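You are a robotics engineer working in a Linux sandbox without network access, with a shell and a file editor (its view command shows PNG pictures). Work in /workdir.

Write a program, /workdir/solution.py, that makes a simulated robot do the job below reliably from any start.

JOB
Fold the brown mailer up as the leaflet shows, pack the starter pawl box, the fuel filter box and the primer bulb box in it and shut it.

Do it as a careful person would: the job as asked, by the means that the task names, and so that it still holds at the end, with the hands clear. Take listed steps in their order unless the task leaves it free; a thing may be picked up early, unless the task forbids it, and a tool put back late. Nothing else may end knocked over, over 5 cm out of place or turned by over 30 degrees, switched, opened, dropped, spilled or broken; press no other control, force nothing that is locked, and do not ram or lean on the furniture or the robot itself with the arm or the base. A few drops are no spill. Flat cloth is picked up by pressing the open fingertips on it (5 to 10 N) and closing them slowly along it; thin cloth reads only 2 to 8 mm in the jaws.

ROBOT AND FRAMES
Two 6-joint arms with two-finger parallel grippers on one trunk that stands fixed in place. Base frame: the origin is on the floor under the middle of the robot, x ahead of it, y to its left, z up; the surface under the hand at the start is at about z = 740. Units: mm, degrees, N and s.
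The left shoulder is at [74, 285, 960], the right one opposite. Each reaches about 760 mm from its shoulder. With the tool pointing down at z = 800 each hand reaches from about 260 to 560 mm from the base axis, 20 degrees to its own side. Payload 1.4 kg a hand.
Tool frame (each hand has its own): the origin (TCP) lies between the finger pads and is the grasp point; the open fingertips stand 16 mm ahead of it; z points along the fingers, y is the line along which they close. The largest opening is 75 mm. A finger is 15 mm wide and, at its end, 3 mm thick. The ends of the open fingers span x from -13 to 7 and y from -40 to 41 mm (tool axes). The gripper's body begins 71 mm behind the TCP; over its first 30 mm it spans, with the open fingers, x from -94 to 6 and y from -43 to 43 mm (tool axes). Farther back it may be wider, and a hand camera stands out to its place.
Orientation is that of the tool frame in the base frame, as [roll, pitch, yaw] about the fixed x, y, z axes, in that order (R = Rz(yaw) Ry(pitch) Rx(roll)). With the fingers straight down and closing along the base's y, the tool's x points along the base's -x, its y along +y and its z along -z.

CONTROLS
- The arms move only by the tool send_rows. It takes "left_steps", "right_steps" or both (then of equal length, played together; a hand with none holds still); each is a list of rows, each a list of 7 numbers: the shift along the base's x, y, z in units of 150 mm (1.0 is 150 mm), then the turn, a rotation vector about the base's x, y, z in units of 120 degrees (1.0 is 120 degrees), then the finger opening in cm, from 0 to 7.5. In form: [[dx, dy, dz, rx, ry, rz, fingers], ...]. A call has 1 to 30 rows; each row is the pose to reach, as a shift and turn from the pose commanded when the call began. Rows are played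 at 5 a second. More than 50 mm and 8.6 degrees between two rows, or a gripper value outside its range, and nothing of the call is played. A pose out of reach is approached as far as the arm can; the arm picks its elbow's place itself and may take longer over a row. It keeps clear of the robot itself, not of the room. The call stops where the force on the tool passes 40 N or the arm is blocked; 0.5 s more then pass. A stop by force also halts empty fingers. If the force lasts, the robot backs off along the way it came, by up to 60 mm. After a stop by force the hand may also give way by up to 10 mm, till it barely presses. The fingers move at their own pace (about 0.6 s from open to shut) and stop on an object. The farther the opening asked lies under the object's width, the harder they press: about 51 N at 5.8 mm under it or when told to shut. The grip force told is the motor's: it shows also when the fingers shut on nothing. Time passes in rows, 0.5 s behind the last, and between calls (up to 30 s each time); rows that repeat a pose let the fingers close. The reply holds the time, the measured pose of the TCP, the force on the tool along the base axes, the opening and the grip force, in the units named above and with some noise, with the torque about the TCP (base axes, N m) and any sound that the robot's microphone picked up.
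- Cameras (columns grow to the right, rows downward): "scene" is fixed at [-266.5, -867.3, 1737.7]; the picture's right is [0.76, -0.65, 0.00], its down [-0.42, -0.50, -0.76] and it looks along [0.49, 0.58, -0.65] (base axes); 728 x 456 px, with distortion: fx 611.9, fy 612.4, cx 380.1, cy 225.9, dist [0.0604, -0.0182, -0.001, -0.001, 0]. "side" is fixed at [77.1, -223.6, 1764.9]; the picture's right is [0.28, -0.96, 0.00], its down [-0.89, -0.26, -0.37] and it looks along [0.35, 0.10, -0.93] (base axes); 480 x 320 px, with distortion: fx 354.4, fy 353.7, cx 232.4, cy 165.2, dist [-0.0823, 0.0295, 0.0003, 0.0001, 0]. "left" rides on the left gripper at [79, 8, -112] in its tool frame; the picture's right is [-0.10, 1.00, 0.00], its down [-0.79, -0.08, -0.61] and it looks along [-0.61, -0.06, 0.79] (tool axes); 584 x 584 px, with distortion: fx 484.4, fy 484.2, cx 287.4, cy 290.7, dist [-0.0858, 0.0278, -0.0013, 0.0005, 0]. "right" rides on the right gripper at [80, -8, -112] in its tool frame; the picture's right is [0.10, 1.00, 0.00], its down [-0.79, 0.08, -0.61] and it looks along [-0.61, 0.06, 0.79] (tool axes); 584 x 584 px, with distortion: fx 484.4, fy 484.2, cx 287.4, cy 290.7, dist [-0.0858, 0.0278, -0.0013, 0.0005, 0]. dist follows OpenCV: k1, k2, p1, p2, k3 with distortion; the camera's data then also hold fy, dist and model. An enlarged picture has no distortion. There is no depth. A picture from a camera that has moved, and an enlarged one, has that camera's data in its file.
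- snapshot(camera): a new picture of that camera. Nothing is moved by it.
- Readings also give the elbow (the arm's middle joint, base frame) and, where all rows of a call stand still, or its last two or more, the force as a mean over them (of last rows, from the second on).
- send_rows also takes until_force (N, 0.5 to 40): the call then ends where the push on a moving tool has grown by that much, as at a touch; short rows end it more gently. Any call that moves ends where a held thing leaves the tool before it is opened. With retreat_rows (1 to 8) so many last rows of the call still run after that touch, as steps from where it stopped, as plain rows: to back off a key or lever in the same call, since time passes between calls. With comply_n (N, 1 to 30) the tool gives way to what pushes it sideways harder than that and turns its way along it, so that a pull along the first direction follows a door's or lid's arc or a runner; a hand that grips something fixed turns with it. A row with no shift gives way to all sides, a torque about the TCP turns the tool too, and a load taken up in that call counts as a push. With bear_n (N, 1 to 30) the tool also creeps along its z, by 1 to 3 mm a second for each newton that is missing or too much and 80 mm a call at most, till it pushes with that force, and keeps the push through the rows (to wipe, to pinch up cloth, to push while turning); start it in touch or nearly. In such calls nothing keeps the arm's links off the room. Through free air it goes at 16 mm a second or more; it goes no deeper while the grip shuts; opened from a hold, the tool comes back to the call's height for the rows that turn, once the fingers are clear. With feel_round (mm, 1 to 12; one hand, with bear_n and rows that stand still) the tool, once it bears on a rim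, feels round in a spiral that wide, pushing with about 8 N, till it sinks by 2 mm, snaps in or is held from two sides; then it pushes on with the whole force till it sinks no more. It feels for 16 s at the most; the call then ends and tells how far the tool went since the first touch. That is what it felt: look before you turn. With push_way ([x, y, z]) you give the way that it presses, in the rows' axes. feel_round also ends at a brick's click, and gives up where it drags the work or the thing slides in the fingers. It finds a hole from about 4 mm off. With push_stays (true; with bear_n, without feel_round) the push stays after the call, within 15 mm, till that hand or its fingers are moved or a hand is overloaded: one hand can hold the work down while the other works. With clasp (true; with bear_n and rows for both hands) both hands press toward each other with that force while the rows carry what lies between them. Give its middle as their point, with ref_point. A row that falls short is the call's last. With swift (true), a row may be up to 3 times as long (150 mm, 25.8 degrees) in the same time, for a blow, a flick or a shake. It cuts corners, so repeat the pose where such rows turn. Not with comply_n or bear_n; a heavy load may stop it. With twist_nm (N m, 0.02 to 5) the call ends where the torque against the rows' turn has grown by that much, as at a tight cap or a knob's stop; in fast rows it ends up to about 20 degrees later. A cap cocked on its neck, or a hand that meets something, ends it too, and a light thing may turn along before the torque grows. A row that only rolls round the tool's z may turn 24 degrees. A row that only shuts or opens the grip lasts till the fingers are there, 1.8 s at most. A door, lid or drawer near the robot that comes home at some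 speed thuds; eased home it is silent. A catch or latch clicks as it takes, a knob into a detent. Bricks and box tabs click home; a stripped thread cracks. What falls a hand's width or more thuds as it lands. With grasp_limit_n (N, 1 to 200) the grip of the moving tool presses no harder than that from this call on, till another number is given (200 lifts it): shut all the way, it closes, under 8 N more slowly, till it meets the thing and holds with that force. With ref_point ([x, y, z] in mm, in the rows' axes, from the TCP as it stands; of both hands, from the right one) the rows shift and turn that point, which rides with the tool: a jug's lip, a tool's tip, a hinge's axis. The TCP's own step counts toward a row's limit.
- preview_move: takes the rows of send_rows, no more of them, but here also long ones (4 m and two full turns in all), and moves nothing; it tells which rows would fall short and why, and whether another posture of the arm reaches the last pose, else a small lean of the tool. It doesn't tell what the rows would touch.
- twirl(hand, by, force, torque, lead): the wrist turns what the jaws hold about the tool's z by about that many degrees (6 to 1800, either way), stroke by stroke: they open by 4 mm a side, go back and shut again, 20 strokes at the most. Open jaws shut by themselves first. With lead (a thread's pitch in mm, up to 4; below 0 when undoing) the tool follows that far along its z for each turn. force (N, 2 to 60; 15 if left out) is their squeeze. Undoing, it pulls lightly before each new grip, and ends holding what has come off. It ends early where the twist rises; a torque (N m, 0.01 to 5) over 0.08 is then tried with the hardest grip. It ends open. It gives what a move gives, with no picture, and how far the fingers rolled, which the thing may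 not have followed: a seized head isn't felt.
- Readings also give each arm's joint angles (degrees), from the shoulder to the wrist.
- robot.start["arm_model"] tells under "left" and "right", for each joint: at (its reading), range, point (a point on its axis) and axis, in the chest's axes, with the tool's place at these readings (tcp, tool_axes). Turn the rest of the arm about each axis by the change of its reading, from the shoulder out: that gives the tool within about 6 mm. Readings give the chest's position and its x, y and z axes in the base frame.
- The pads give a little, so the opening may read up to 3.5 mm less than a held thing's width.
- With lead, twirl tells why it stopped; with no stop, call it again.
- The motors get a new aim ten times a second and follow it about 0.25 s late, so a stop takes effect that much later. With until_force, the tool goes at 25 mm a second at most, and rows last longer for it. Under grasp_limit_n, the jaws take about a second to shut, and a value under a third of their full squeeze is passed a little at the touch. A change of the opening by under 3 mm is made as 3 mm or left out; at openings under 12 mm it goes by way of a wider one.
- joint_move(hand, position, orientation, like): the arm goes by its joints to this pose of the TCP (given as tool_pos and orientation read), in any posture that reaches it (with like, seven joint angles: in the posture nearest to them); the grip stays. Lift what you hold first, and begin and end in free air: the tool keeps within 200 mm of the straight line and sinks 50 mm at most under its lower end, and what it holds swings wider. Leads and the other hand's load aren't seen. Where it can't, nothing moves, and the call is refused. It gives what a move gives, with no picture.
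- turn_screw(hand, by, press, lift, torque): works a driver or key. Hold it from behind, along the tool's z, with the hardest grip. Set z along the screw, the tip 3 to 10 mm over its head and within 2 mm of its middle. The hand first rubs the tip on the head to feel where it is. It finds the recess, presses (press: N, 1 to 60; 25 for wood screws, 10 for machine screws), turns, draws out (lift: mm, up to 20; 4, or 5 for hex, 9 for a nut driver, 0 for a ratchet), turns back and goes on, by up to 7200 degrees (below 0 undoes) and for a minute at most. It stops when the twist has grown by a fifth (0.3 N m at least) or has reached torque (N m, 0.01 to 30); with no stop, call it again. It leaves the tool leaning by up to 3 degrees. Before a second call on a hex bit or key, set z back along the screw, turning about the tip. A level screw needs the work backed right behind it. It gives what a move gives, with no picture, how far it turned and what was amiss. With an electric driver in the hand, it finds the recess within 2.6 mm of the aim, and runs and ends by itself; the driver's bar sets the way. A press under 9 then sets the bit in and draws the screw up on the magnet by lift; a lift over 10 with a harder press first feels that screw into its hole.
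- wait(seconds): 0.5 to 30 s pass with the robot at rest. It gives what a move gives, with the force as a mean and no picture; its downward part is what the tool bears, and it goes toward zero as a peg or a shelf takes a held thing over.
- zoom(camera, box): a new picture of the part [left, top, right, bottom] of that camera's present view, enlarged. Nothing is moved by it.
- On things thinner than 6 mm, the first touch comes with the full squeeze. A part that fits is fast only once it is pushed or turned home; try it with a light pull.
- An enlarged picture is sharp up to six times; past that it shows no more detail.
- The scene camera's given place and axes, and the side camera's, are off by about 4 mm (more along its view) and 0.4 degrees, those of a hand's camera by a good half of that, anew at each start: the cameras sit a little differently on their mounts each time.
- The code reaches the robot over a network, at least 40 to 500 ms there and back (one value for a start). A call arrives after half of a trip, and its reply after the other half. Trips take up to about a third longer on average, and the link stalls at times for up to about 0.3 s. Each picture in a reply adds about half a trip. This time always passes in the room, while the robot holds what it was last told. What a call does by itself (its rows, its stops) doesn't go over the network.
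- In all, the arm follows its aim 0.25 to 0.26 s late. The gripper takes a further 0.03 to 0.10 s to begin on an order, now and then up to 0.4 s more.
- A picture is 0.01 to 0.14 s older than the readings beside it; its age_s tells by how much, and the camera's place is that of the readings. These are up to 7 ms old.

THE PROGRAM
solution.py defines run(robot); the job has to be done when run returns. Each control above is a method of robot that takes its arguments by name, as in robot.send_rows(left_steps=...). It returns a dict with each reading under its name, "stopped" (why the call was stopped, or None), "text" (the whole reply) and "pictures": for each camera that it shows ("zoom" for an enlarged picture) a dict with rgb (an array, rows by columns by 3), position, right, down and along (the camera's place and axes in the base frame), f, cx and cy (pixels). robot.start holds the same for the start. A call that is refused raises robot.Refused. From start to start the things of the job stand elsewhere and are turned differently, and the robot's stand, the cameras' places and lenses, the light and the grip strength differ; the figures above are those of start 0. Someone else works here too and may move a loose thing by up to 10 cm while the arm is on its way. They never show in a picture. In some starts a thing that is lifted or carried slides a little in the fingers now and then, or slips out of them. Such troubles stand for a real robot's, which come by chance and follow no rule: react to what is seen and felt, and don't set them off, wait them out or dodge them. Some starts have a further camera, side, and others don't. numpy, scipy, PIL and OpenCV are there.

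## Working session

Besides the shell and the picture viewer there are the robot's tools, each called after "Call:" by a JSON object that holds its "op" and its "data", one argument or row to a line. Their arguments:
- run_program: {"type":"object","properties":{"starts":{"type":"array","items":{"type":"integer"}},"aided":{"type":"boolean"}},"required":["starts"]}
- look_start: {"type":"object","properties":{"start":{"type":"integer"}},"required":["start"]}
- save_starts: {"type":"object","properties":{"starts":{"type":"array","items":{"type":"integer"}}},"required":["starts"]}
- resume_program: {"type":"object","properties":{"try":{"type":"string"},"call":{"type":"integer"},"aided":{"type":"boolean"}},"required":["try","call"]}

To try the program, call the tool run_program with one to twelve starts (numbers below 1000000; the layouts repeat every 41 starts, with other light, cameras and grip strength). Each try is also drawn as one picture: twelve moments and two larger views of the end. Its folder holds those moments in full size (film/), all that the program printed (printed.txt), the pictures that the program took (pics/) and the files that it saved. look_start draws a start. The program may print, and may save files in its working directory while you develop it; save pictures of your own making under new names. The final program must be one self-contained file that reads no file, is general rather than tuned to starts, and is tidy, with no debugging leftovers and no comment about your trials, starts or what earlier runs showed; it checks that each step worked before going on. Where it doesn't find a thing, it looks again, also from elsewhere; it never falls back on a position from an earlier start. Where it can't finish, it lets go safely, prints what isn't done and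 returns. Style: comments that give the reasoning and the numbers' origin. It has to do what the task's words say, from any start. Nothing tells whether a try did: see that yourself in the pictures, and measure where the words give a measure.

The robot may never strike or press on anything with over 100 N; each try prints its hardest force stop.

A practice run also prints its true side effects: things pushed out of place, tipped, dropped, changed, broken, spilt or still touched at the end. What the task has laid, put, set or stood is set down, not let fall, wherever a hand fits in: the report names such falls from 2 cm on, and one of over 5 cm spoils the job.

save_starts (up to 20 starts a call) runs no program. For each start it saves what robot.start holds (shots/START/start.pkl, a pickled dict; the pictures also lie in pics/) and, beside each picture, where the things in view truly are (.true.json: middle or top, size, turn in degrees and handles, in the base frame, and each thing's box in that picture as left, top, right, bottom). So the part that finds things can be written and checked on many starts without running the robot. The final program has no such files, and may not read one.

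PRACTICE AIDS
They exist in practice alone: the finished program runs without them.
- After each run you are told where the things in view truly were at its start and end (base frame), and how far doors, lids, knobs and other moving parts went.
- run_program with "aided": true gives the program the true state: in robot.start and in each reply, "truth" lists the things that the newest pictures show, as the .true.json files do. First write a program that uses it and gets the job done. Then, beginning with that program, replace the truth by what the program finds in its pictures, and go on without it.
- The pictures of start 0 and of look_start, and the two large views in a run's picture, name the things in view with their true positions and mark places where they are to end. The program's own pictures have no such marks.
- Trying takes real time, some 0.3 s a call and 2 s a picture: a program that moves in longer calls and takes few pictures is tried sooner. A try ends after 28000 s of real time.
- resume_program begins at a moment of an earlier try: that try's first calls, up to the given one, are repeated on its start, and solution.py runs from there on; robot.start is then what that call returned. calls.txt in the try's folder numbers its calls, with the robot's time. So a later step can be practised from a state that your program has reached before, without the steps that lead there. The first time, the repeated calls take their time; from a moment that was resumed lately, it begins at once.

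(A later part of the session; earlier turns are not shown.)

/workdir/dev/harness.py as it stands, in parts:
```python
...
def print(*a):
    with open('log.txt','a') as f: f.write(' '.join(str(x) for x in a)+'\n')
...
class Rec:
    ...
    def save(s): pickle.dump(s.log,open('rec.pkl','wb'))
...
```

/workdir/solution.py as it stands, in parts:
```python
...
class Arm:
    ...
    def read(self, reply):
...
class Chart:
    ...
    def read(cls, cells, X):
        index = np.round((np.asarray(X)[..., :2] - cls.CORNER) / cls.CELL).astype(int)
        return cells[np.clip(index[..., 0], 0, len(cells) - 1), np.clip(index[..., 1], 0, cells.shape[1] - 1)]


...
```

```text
truly, parts that move: brown mailer right front ear turns from 90 (shut) to 0 (open) degrees: -0 at the start, -31 to 168.7 on the way, 89.5 at the end; brown mailer front wall turns from 90 (shut) to 0 (open) degrees: 0 at the start, 0 to 149.2 on the way, 89.4 at the end; brown mailer right outer wall turns from 90 (shut) to 0 (open) degrees: -0 at the start, -0 to 90.4 on the way, 89.6 at the end; brown mailer right wall top turns from 90 (shut) to 0 (open) degrees: 0 at the start, 0 to 94.4 on the way, 93.1 at the end; brown mailer right inner wall turns from 90 (shut) to 0 (open) degrees: 0 at the start, 0 to 111.6 on the way, 86.3 at the end; brown mailer right back ear turns from 90 (shut) to 0 (open) degrees: 0 at the start, -20.2 to 150.2 on the way, 89.5 at the end; brown mailer right lid wing turns from 90 (shut) to 0 (open) degrees: 0 at the start, 0 to 166.8 on the way, 90.3 at the end; brown mailer back wall turns from 90 (shut) to 0 (open) degrees: -0 at the start, -0 to 145 on the way, 90.9 at the end
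The mailer is folded, packed and shut.

start 396: the program ran to its end; ended at 1169 s after 593 calls; force stops 0; side effects: none; picture: runs/136_start396/film.png
truly, at the start (base frame, mm): brown mailer middle [454.0, -288.0, 741.0], turned 66.0 degrees; starter pawl box middle [329.0, 135.0, 751.0], turned -26.0 degrees; brown mailer inside top [451.0, -287.0, 743.0], turned 66.0 degrees; fuel filter box middle [461.0, 219.0, 752.0], turned -126.0 degrees; primer bulb box middle [577.0, -501.0, 750.0], turned 122.0 degrees; brown mailer back wall middle [374.0, -253.0, 741.0], turned to -0.0 degrees (shut 90.0, open 0.0); brown mailer left back ear middle [327.0, -364.0, 741.0], turned to 0.0 degrees (shut 90.0, open 0.0); brown mailer lid middle [295.0, -219.0, 741.0], turned to -0.0 degrees (shut 90.0, open 0.0); brown mailer left lid wing middle [250.0, -319.0, 741.0], turned to 0.0 degrees (shut 90.0, open 0.0); brown mailer right lid wing middle [338.0, -117.0, 741.0], turned to 0.0 degrees (shut 90.0, open 0.0); brown mailer left outer wall middle [402.0, -408.0, 741.0], turned to -0.0 degrees (shut 90.0, open 0.0); brown mailer left wall top middle [388.0, -440.0, 741.0], turned to 0.0 degrees (shut 90.0, open 0.0); brown mailer tuck flap middle [219.0, -185.0, 741.0], turned to -0.0 degrees (shut 90.0, open 0.0); brown mailer right back ear middle [423.0, -144.0, 741.0], turned to 0.0 degrees (shut 90.0, open 0.0); brown mailer left inner wall middle [375.0, -471.0, 741.0], turned to 0.0 degrees (shut 90.0, open 0.0); brown mailer front wall middle [535.0, -324.0, 741.0], turned to 0.0 degrees (shut 90.0, open 0.0)
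truly, at the end (base frame, mm): brown mailer middle [389.0, -8.0, 741.0], turned -92.0 degrees; starter pawl box middle [398.0, 51.0, 754.0], turned -2.0 degrees; brown mailer inside top [393.0, -8.0, 743.0], turned -92.0 degrees; fuel filter box middle [394.0, 4.0, 755.0], turned 178.0 degrees; primer bulb box middle [391.0, -59.0, 753.0], turned 178.0 degrees; brown mailer right wall top middle [385.0, -103.0, 805.0], turned to 82.2 degrees (shut 90.0, open 0.0); brown mailer left wall top middle [392.0, 87.0, 804.0], turned to 93.6 degrees (shut 90.0, open 0.0); brown mailer left lid wing middle [393.0, 79.0, 779.0], turned to 89.0 degrees (shut 90.0, open 0.0); brown mailer left outer wall middle [392.0, 91.0, 773.0], turned to 89.6 degrees (shut 90.0, open 0.0); brown mailer right lid wing middle [387.0, -95.0, 779.0], turned to 89.8 degrees (shut 90.0, open 0.0); brown mailer right outer wall middle [385.0, -106.0, 773.0], turned to 89.6 degrees (shut 90.0, open 0.0); brown mailer left front ear middle [360.0, 88.0, 772.0], turned to 89.5 degrees (shut 90.0, open 0.0); brown mailer right inner wall middle [386.0, -99.0, 774.0], turned to 97.1 degrees (shut 90.0, open 0.0); brown mailer right front ear middle [354.0, -102.0, 772.0], turned to 89.5 degrees (shut 90.0, open 0.0); brown mailer left inner wall middle [392.0, 83.0, 773.0], turned to 85.7 degrees (shut 90.0, open 0.0); brown mailer right back ear middle [416.0, -104.0, 771.0], turned to 89.5 degrees (shut 90.0, open 0.0)
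truly, parts that move: brown mailer back wall turns from 90 (shut) to 0 (open) degrees: -0 at the start, -0 to 145.3 on the way, 91 at the end; brown mailer left back ear turns from 90 (shut) to 0 (open) degrees: 0 at the start, -21 to 153.4 on the way, 89.5 at the end; brown mailer lid turns from 90 (shut) to 0 (open) degrees: -0 at the start, -15.9 to 91.4 on the way, 91.4 at the end; brown mailer left lid wing turns from 90 (shut) to 0 (open) degrees: 0 at the start, 0 to 166.7 on the way, 89 at the end; brown mailer right lid wing turns from 90 (shut) to 0 (open) degrees: 0 at the start, 0 to 167.9 on the way, 89.8 at the end; brown mailer left outer wall turns from 90 (shut) to 0 (open) degrees: -0 at the start, -0 to 90.4 on the way, 89.6 at the end; brown mailer left wall top turns from 90 (shut) to 0 (open) degrees: 0 at the start, 0 to 99.3 on the way, 93.6 at the end; brown mailer tuck flap turns from 90 (shut) to 0 (open) degrees: -0 at the start, -1.4 to 121.7 on the way, 88.2 at the end
The mailer is folded, packed and shut.
```

```bash
cd /workdir && cmp solution.py bak/solution_v7.py && echo same && wc -l solution.py && cat /tmp/mm.py && python3 /tmp/mm.py 136 && ls -la /tmp/m_*.png
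```

```text
same
2320 solution.py
import glob,sys
from PIL import Image, ImageDraw
ds=sorted(glob.glob(f'runs/{sys.argv[1]}_start*'),key=lambda d:int(d.split('start')[1]))
W=190
im=Image.new('RGB',(W*6,W*4))
for i,d in enumerate(ds):
    L=sorted(glob.glob(d+'/pics/*_left.png'))
    for k,f in enumerate((L[-3],L[-1])):
        p=Image.open(f).convert('RGB').crop((165,20,435,290)).resize((W,W),Image.LANCZOS)
        ImageDraw.Draw(p).text((4,4),d.split('start')[1],fill=(255,255,0))
        im.paste(p,((i%3*2+k)*W,i//3*W))
im.save('/tmp/m_in.png')
-rw-r--r-- 1 agent agent 1971727 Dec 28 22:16 /tmp/m_end.png
-rw-r--r-- 1 agent agent 1164567 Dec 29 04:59 /tmp/m_in.png
```

View /tmp/m_in.png

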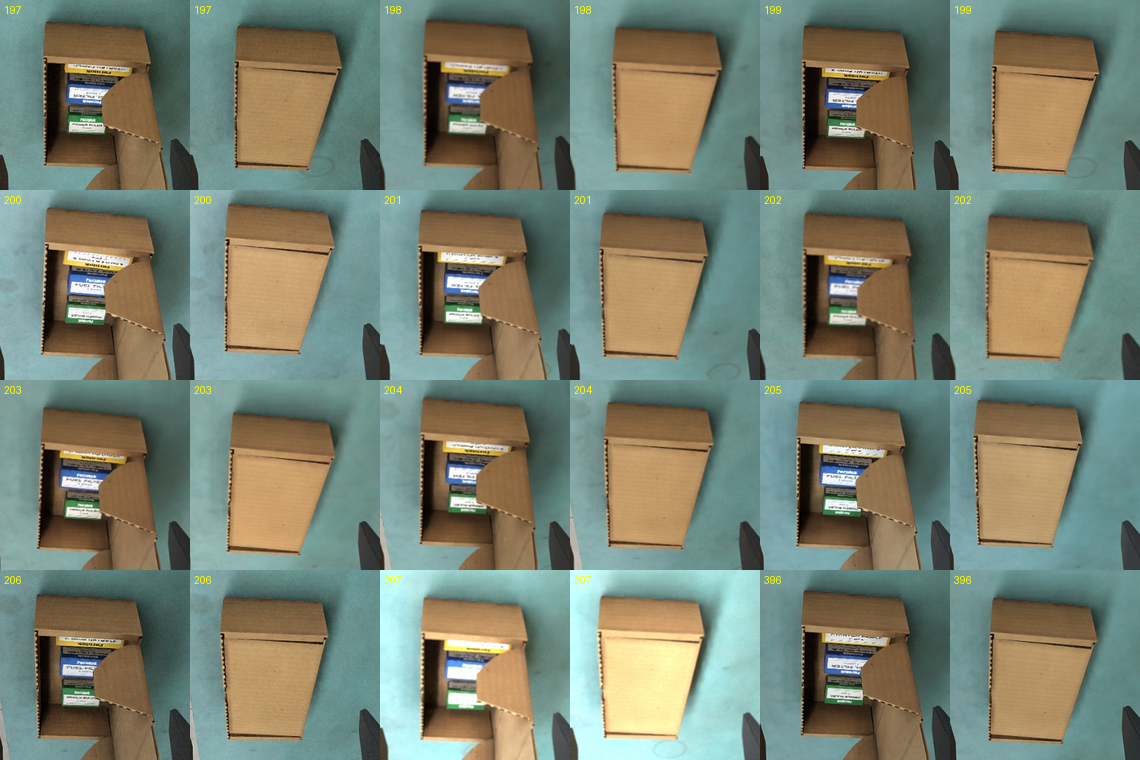

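```bash
cd /workdir && ls runs | grep '^136' ; ls runs/136_start203; ls runs/136_start203/film; ls runs/136_start203/pics | tail -8; tail -30 runs/136_start203/printed.txt
```

```text
136_start197
136_start198
136_start199
136_start200
136_start201
136_start202
136_start203
136_start204
136_start205
136_start206
136_start207
136_start396
calls.txt
film
film.png
pics
printed.txt
solution.py
00_0s.png
01_38s.png
02_82s.png
03_124s.png
04_180s.png
05_252s.png
06_317s.png
07_441s.png
08_605s.png
09_749s.png
10_879s.png
11_997s.png
564_right.json
564_right.png
566_left.json
566_left.png
608_left.json
608_left.png
609_right.json
609_right.png
The mailer is folded, packed and shut.
```

```bash
cd /workdir && ls runs/136_start203/pics | grep png | tr '\n' ' '; python3 - <<'E'
from PIL import Image
import glob
def last(d,cam,k): return sorted(glob.glob(f'runs/{d}/pics/*_{cam}.png'))[k]
W=380
im=Image.new('RGB',(W*4,W*2))
for r,d in enumerate(('136_start203','136_start197')):
    for c,(cam,k) in enumerate((('left',-3),('right',-3),('left',-1),('right',-1))):
        p=Image.open(last(d,cam,k)).convert('RGB').crop((120,0,480,360)).resize((W,W),Image.LANCZOS)
        im.paste(p,(c*W,r*W))
im.save('/tmp/c203.png')
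E
```

```text
000_left.png 000_right.png 000_scene.png 000_side.png 004_left.png 006_right.png 008_left.png 009_right.png 012_left.png 013_right.png 015_left.png 016_right.png 019_left.png 020_right.png 022_left.png 023_right.png 024_scene.png 027_left.png 029_left.png 032_left.png 034_left.png 037_left.png 039_left.png 042_left.png 046_right.png 048_right.png 051_right.png 053_right.png 056_right.png 058_right.png 061_right.png 066_left.png 084_left.png 086_left.png 106_left.png 107_right.png 118_left.png 119_right.png 129_left.png 130_right.png 133_left.png 167_left.png 168_right.png 172_left.png 192_left.png 193_right.png 199_right.png 236_left.png 237_right.png 254_left.png 255_right.png 257_right.png 269_left.png 270_right.png 272_right.png 282_left.png 283_right.png 285_left.png 319_left.png 320_right.png 322_right.png 356_left.png 357_right.png 359_right.png 370_right.png 404_left.png 405_right.png 407_left.png 445_left.png 446_right.png 448_left.png 457_right.png 466_left.png 467_right.png 469_left.png 475_right.png 485_left.png 486_right.png 490_right.png 496_left.png 503_left.png 504_right.png 506_right.png 533_left.png 534_right.png 536_left.png 563_left.png 564_right.png 566_left.png 608_left.png 609_right.png 
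```

View /tmp/c203.png

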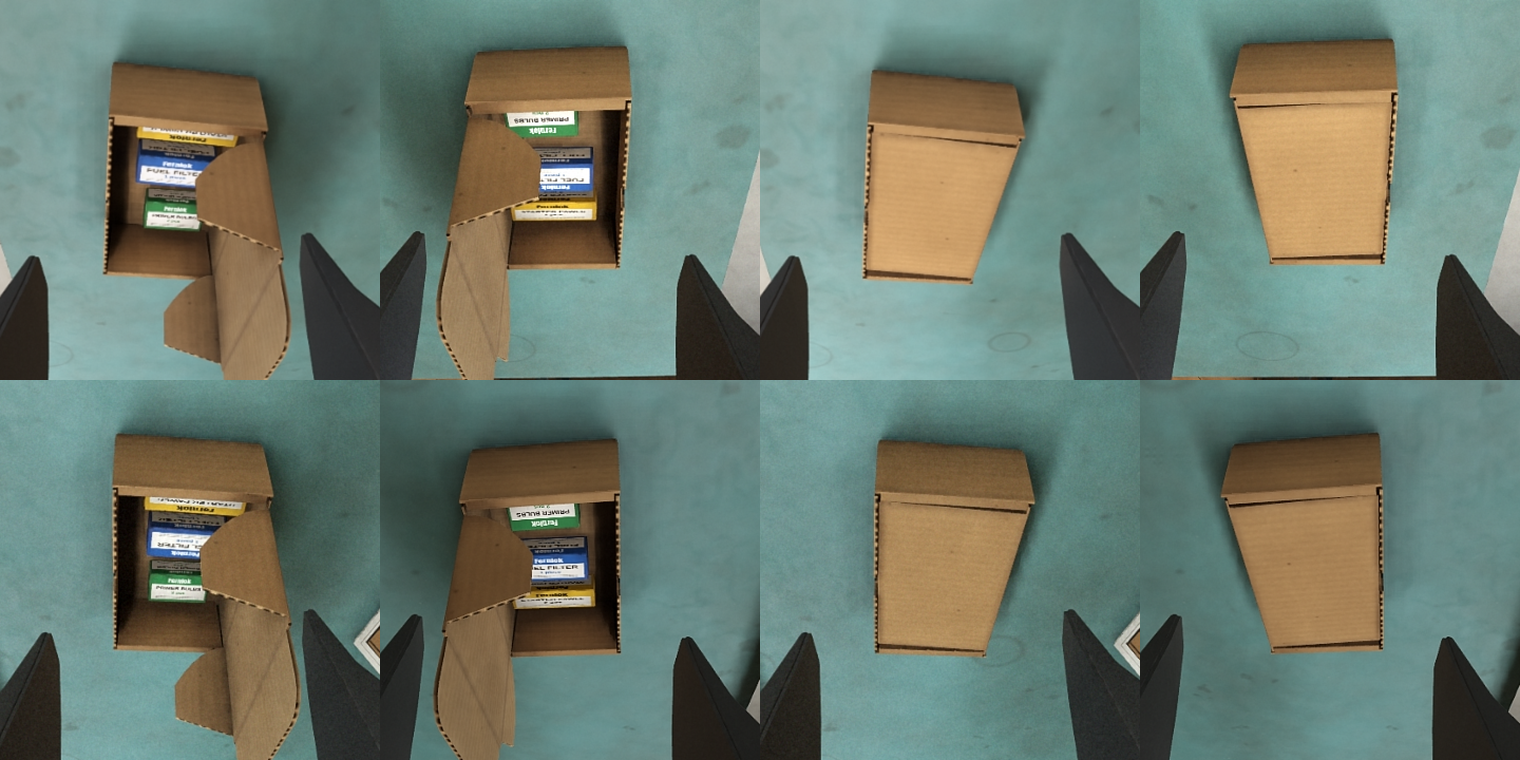

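```bash
cd /workdir && for d in runs/134_start* runs/135_start* runs/136_start*; do cmp -s solution.py $d/solution.py && echo -n "same " || echo -n "DIFF($d) "; done; echo; python3 -c "import ast;ast.parse(open('solution.py').read());print('parses')"; grep -nE "open\(|pickle|np\.load|imread|truth" solution.py | head; cat runs/13[456]_start*/printed.txt | sort | uniq -c
```

```text
same same same same same same same same same same same same same same same same same same same same same same same same same same same same same same same same same same same same 
parses
     36 The mailer is folded, packed and shut.
      4 While raising the front and back walls: a move was stopped: stopped in row 3 (left hand): the force on the tool passed its limit at 40 N (the readings are from after the stop); the commanded pose is now the measured one.
      1 While raising the front and back walls: a move was stopped: stopped in row 6 (right hand): the force on the tool passed its limit at 40 N (the readings are from after the stop); the commanded pose is now the measured one.
      1 While shutting the lid: the lid flap stands at 84 degrees.
      1 While shutting the lid: the lid flap stands at 85 degrees.
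```

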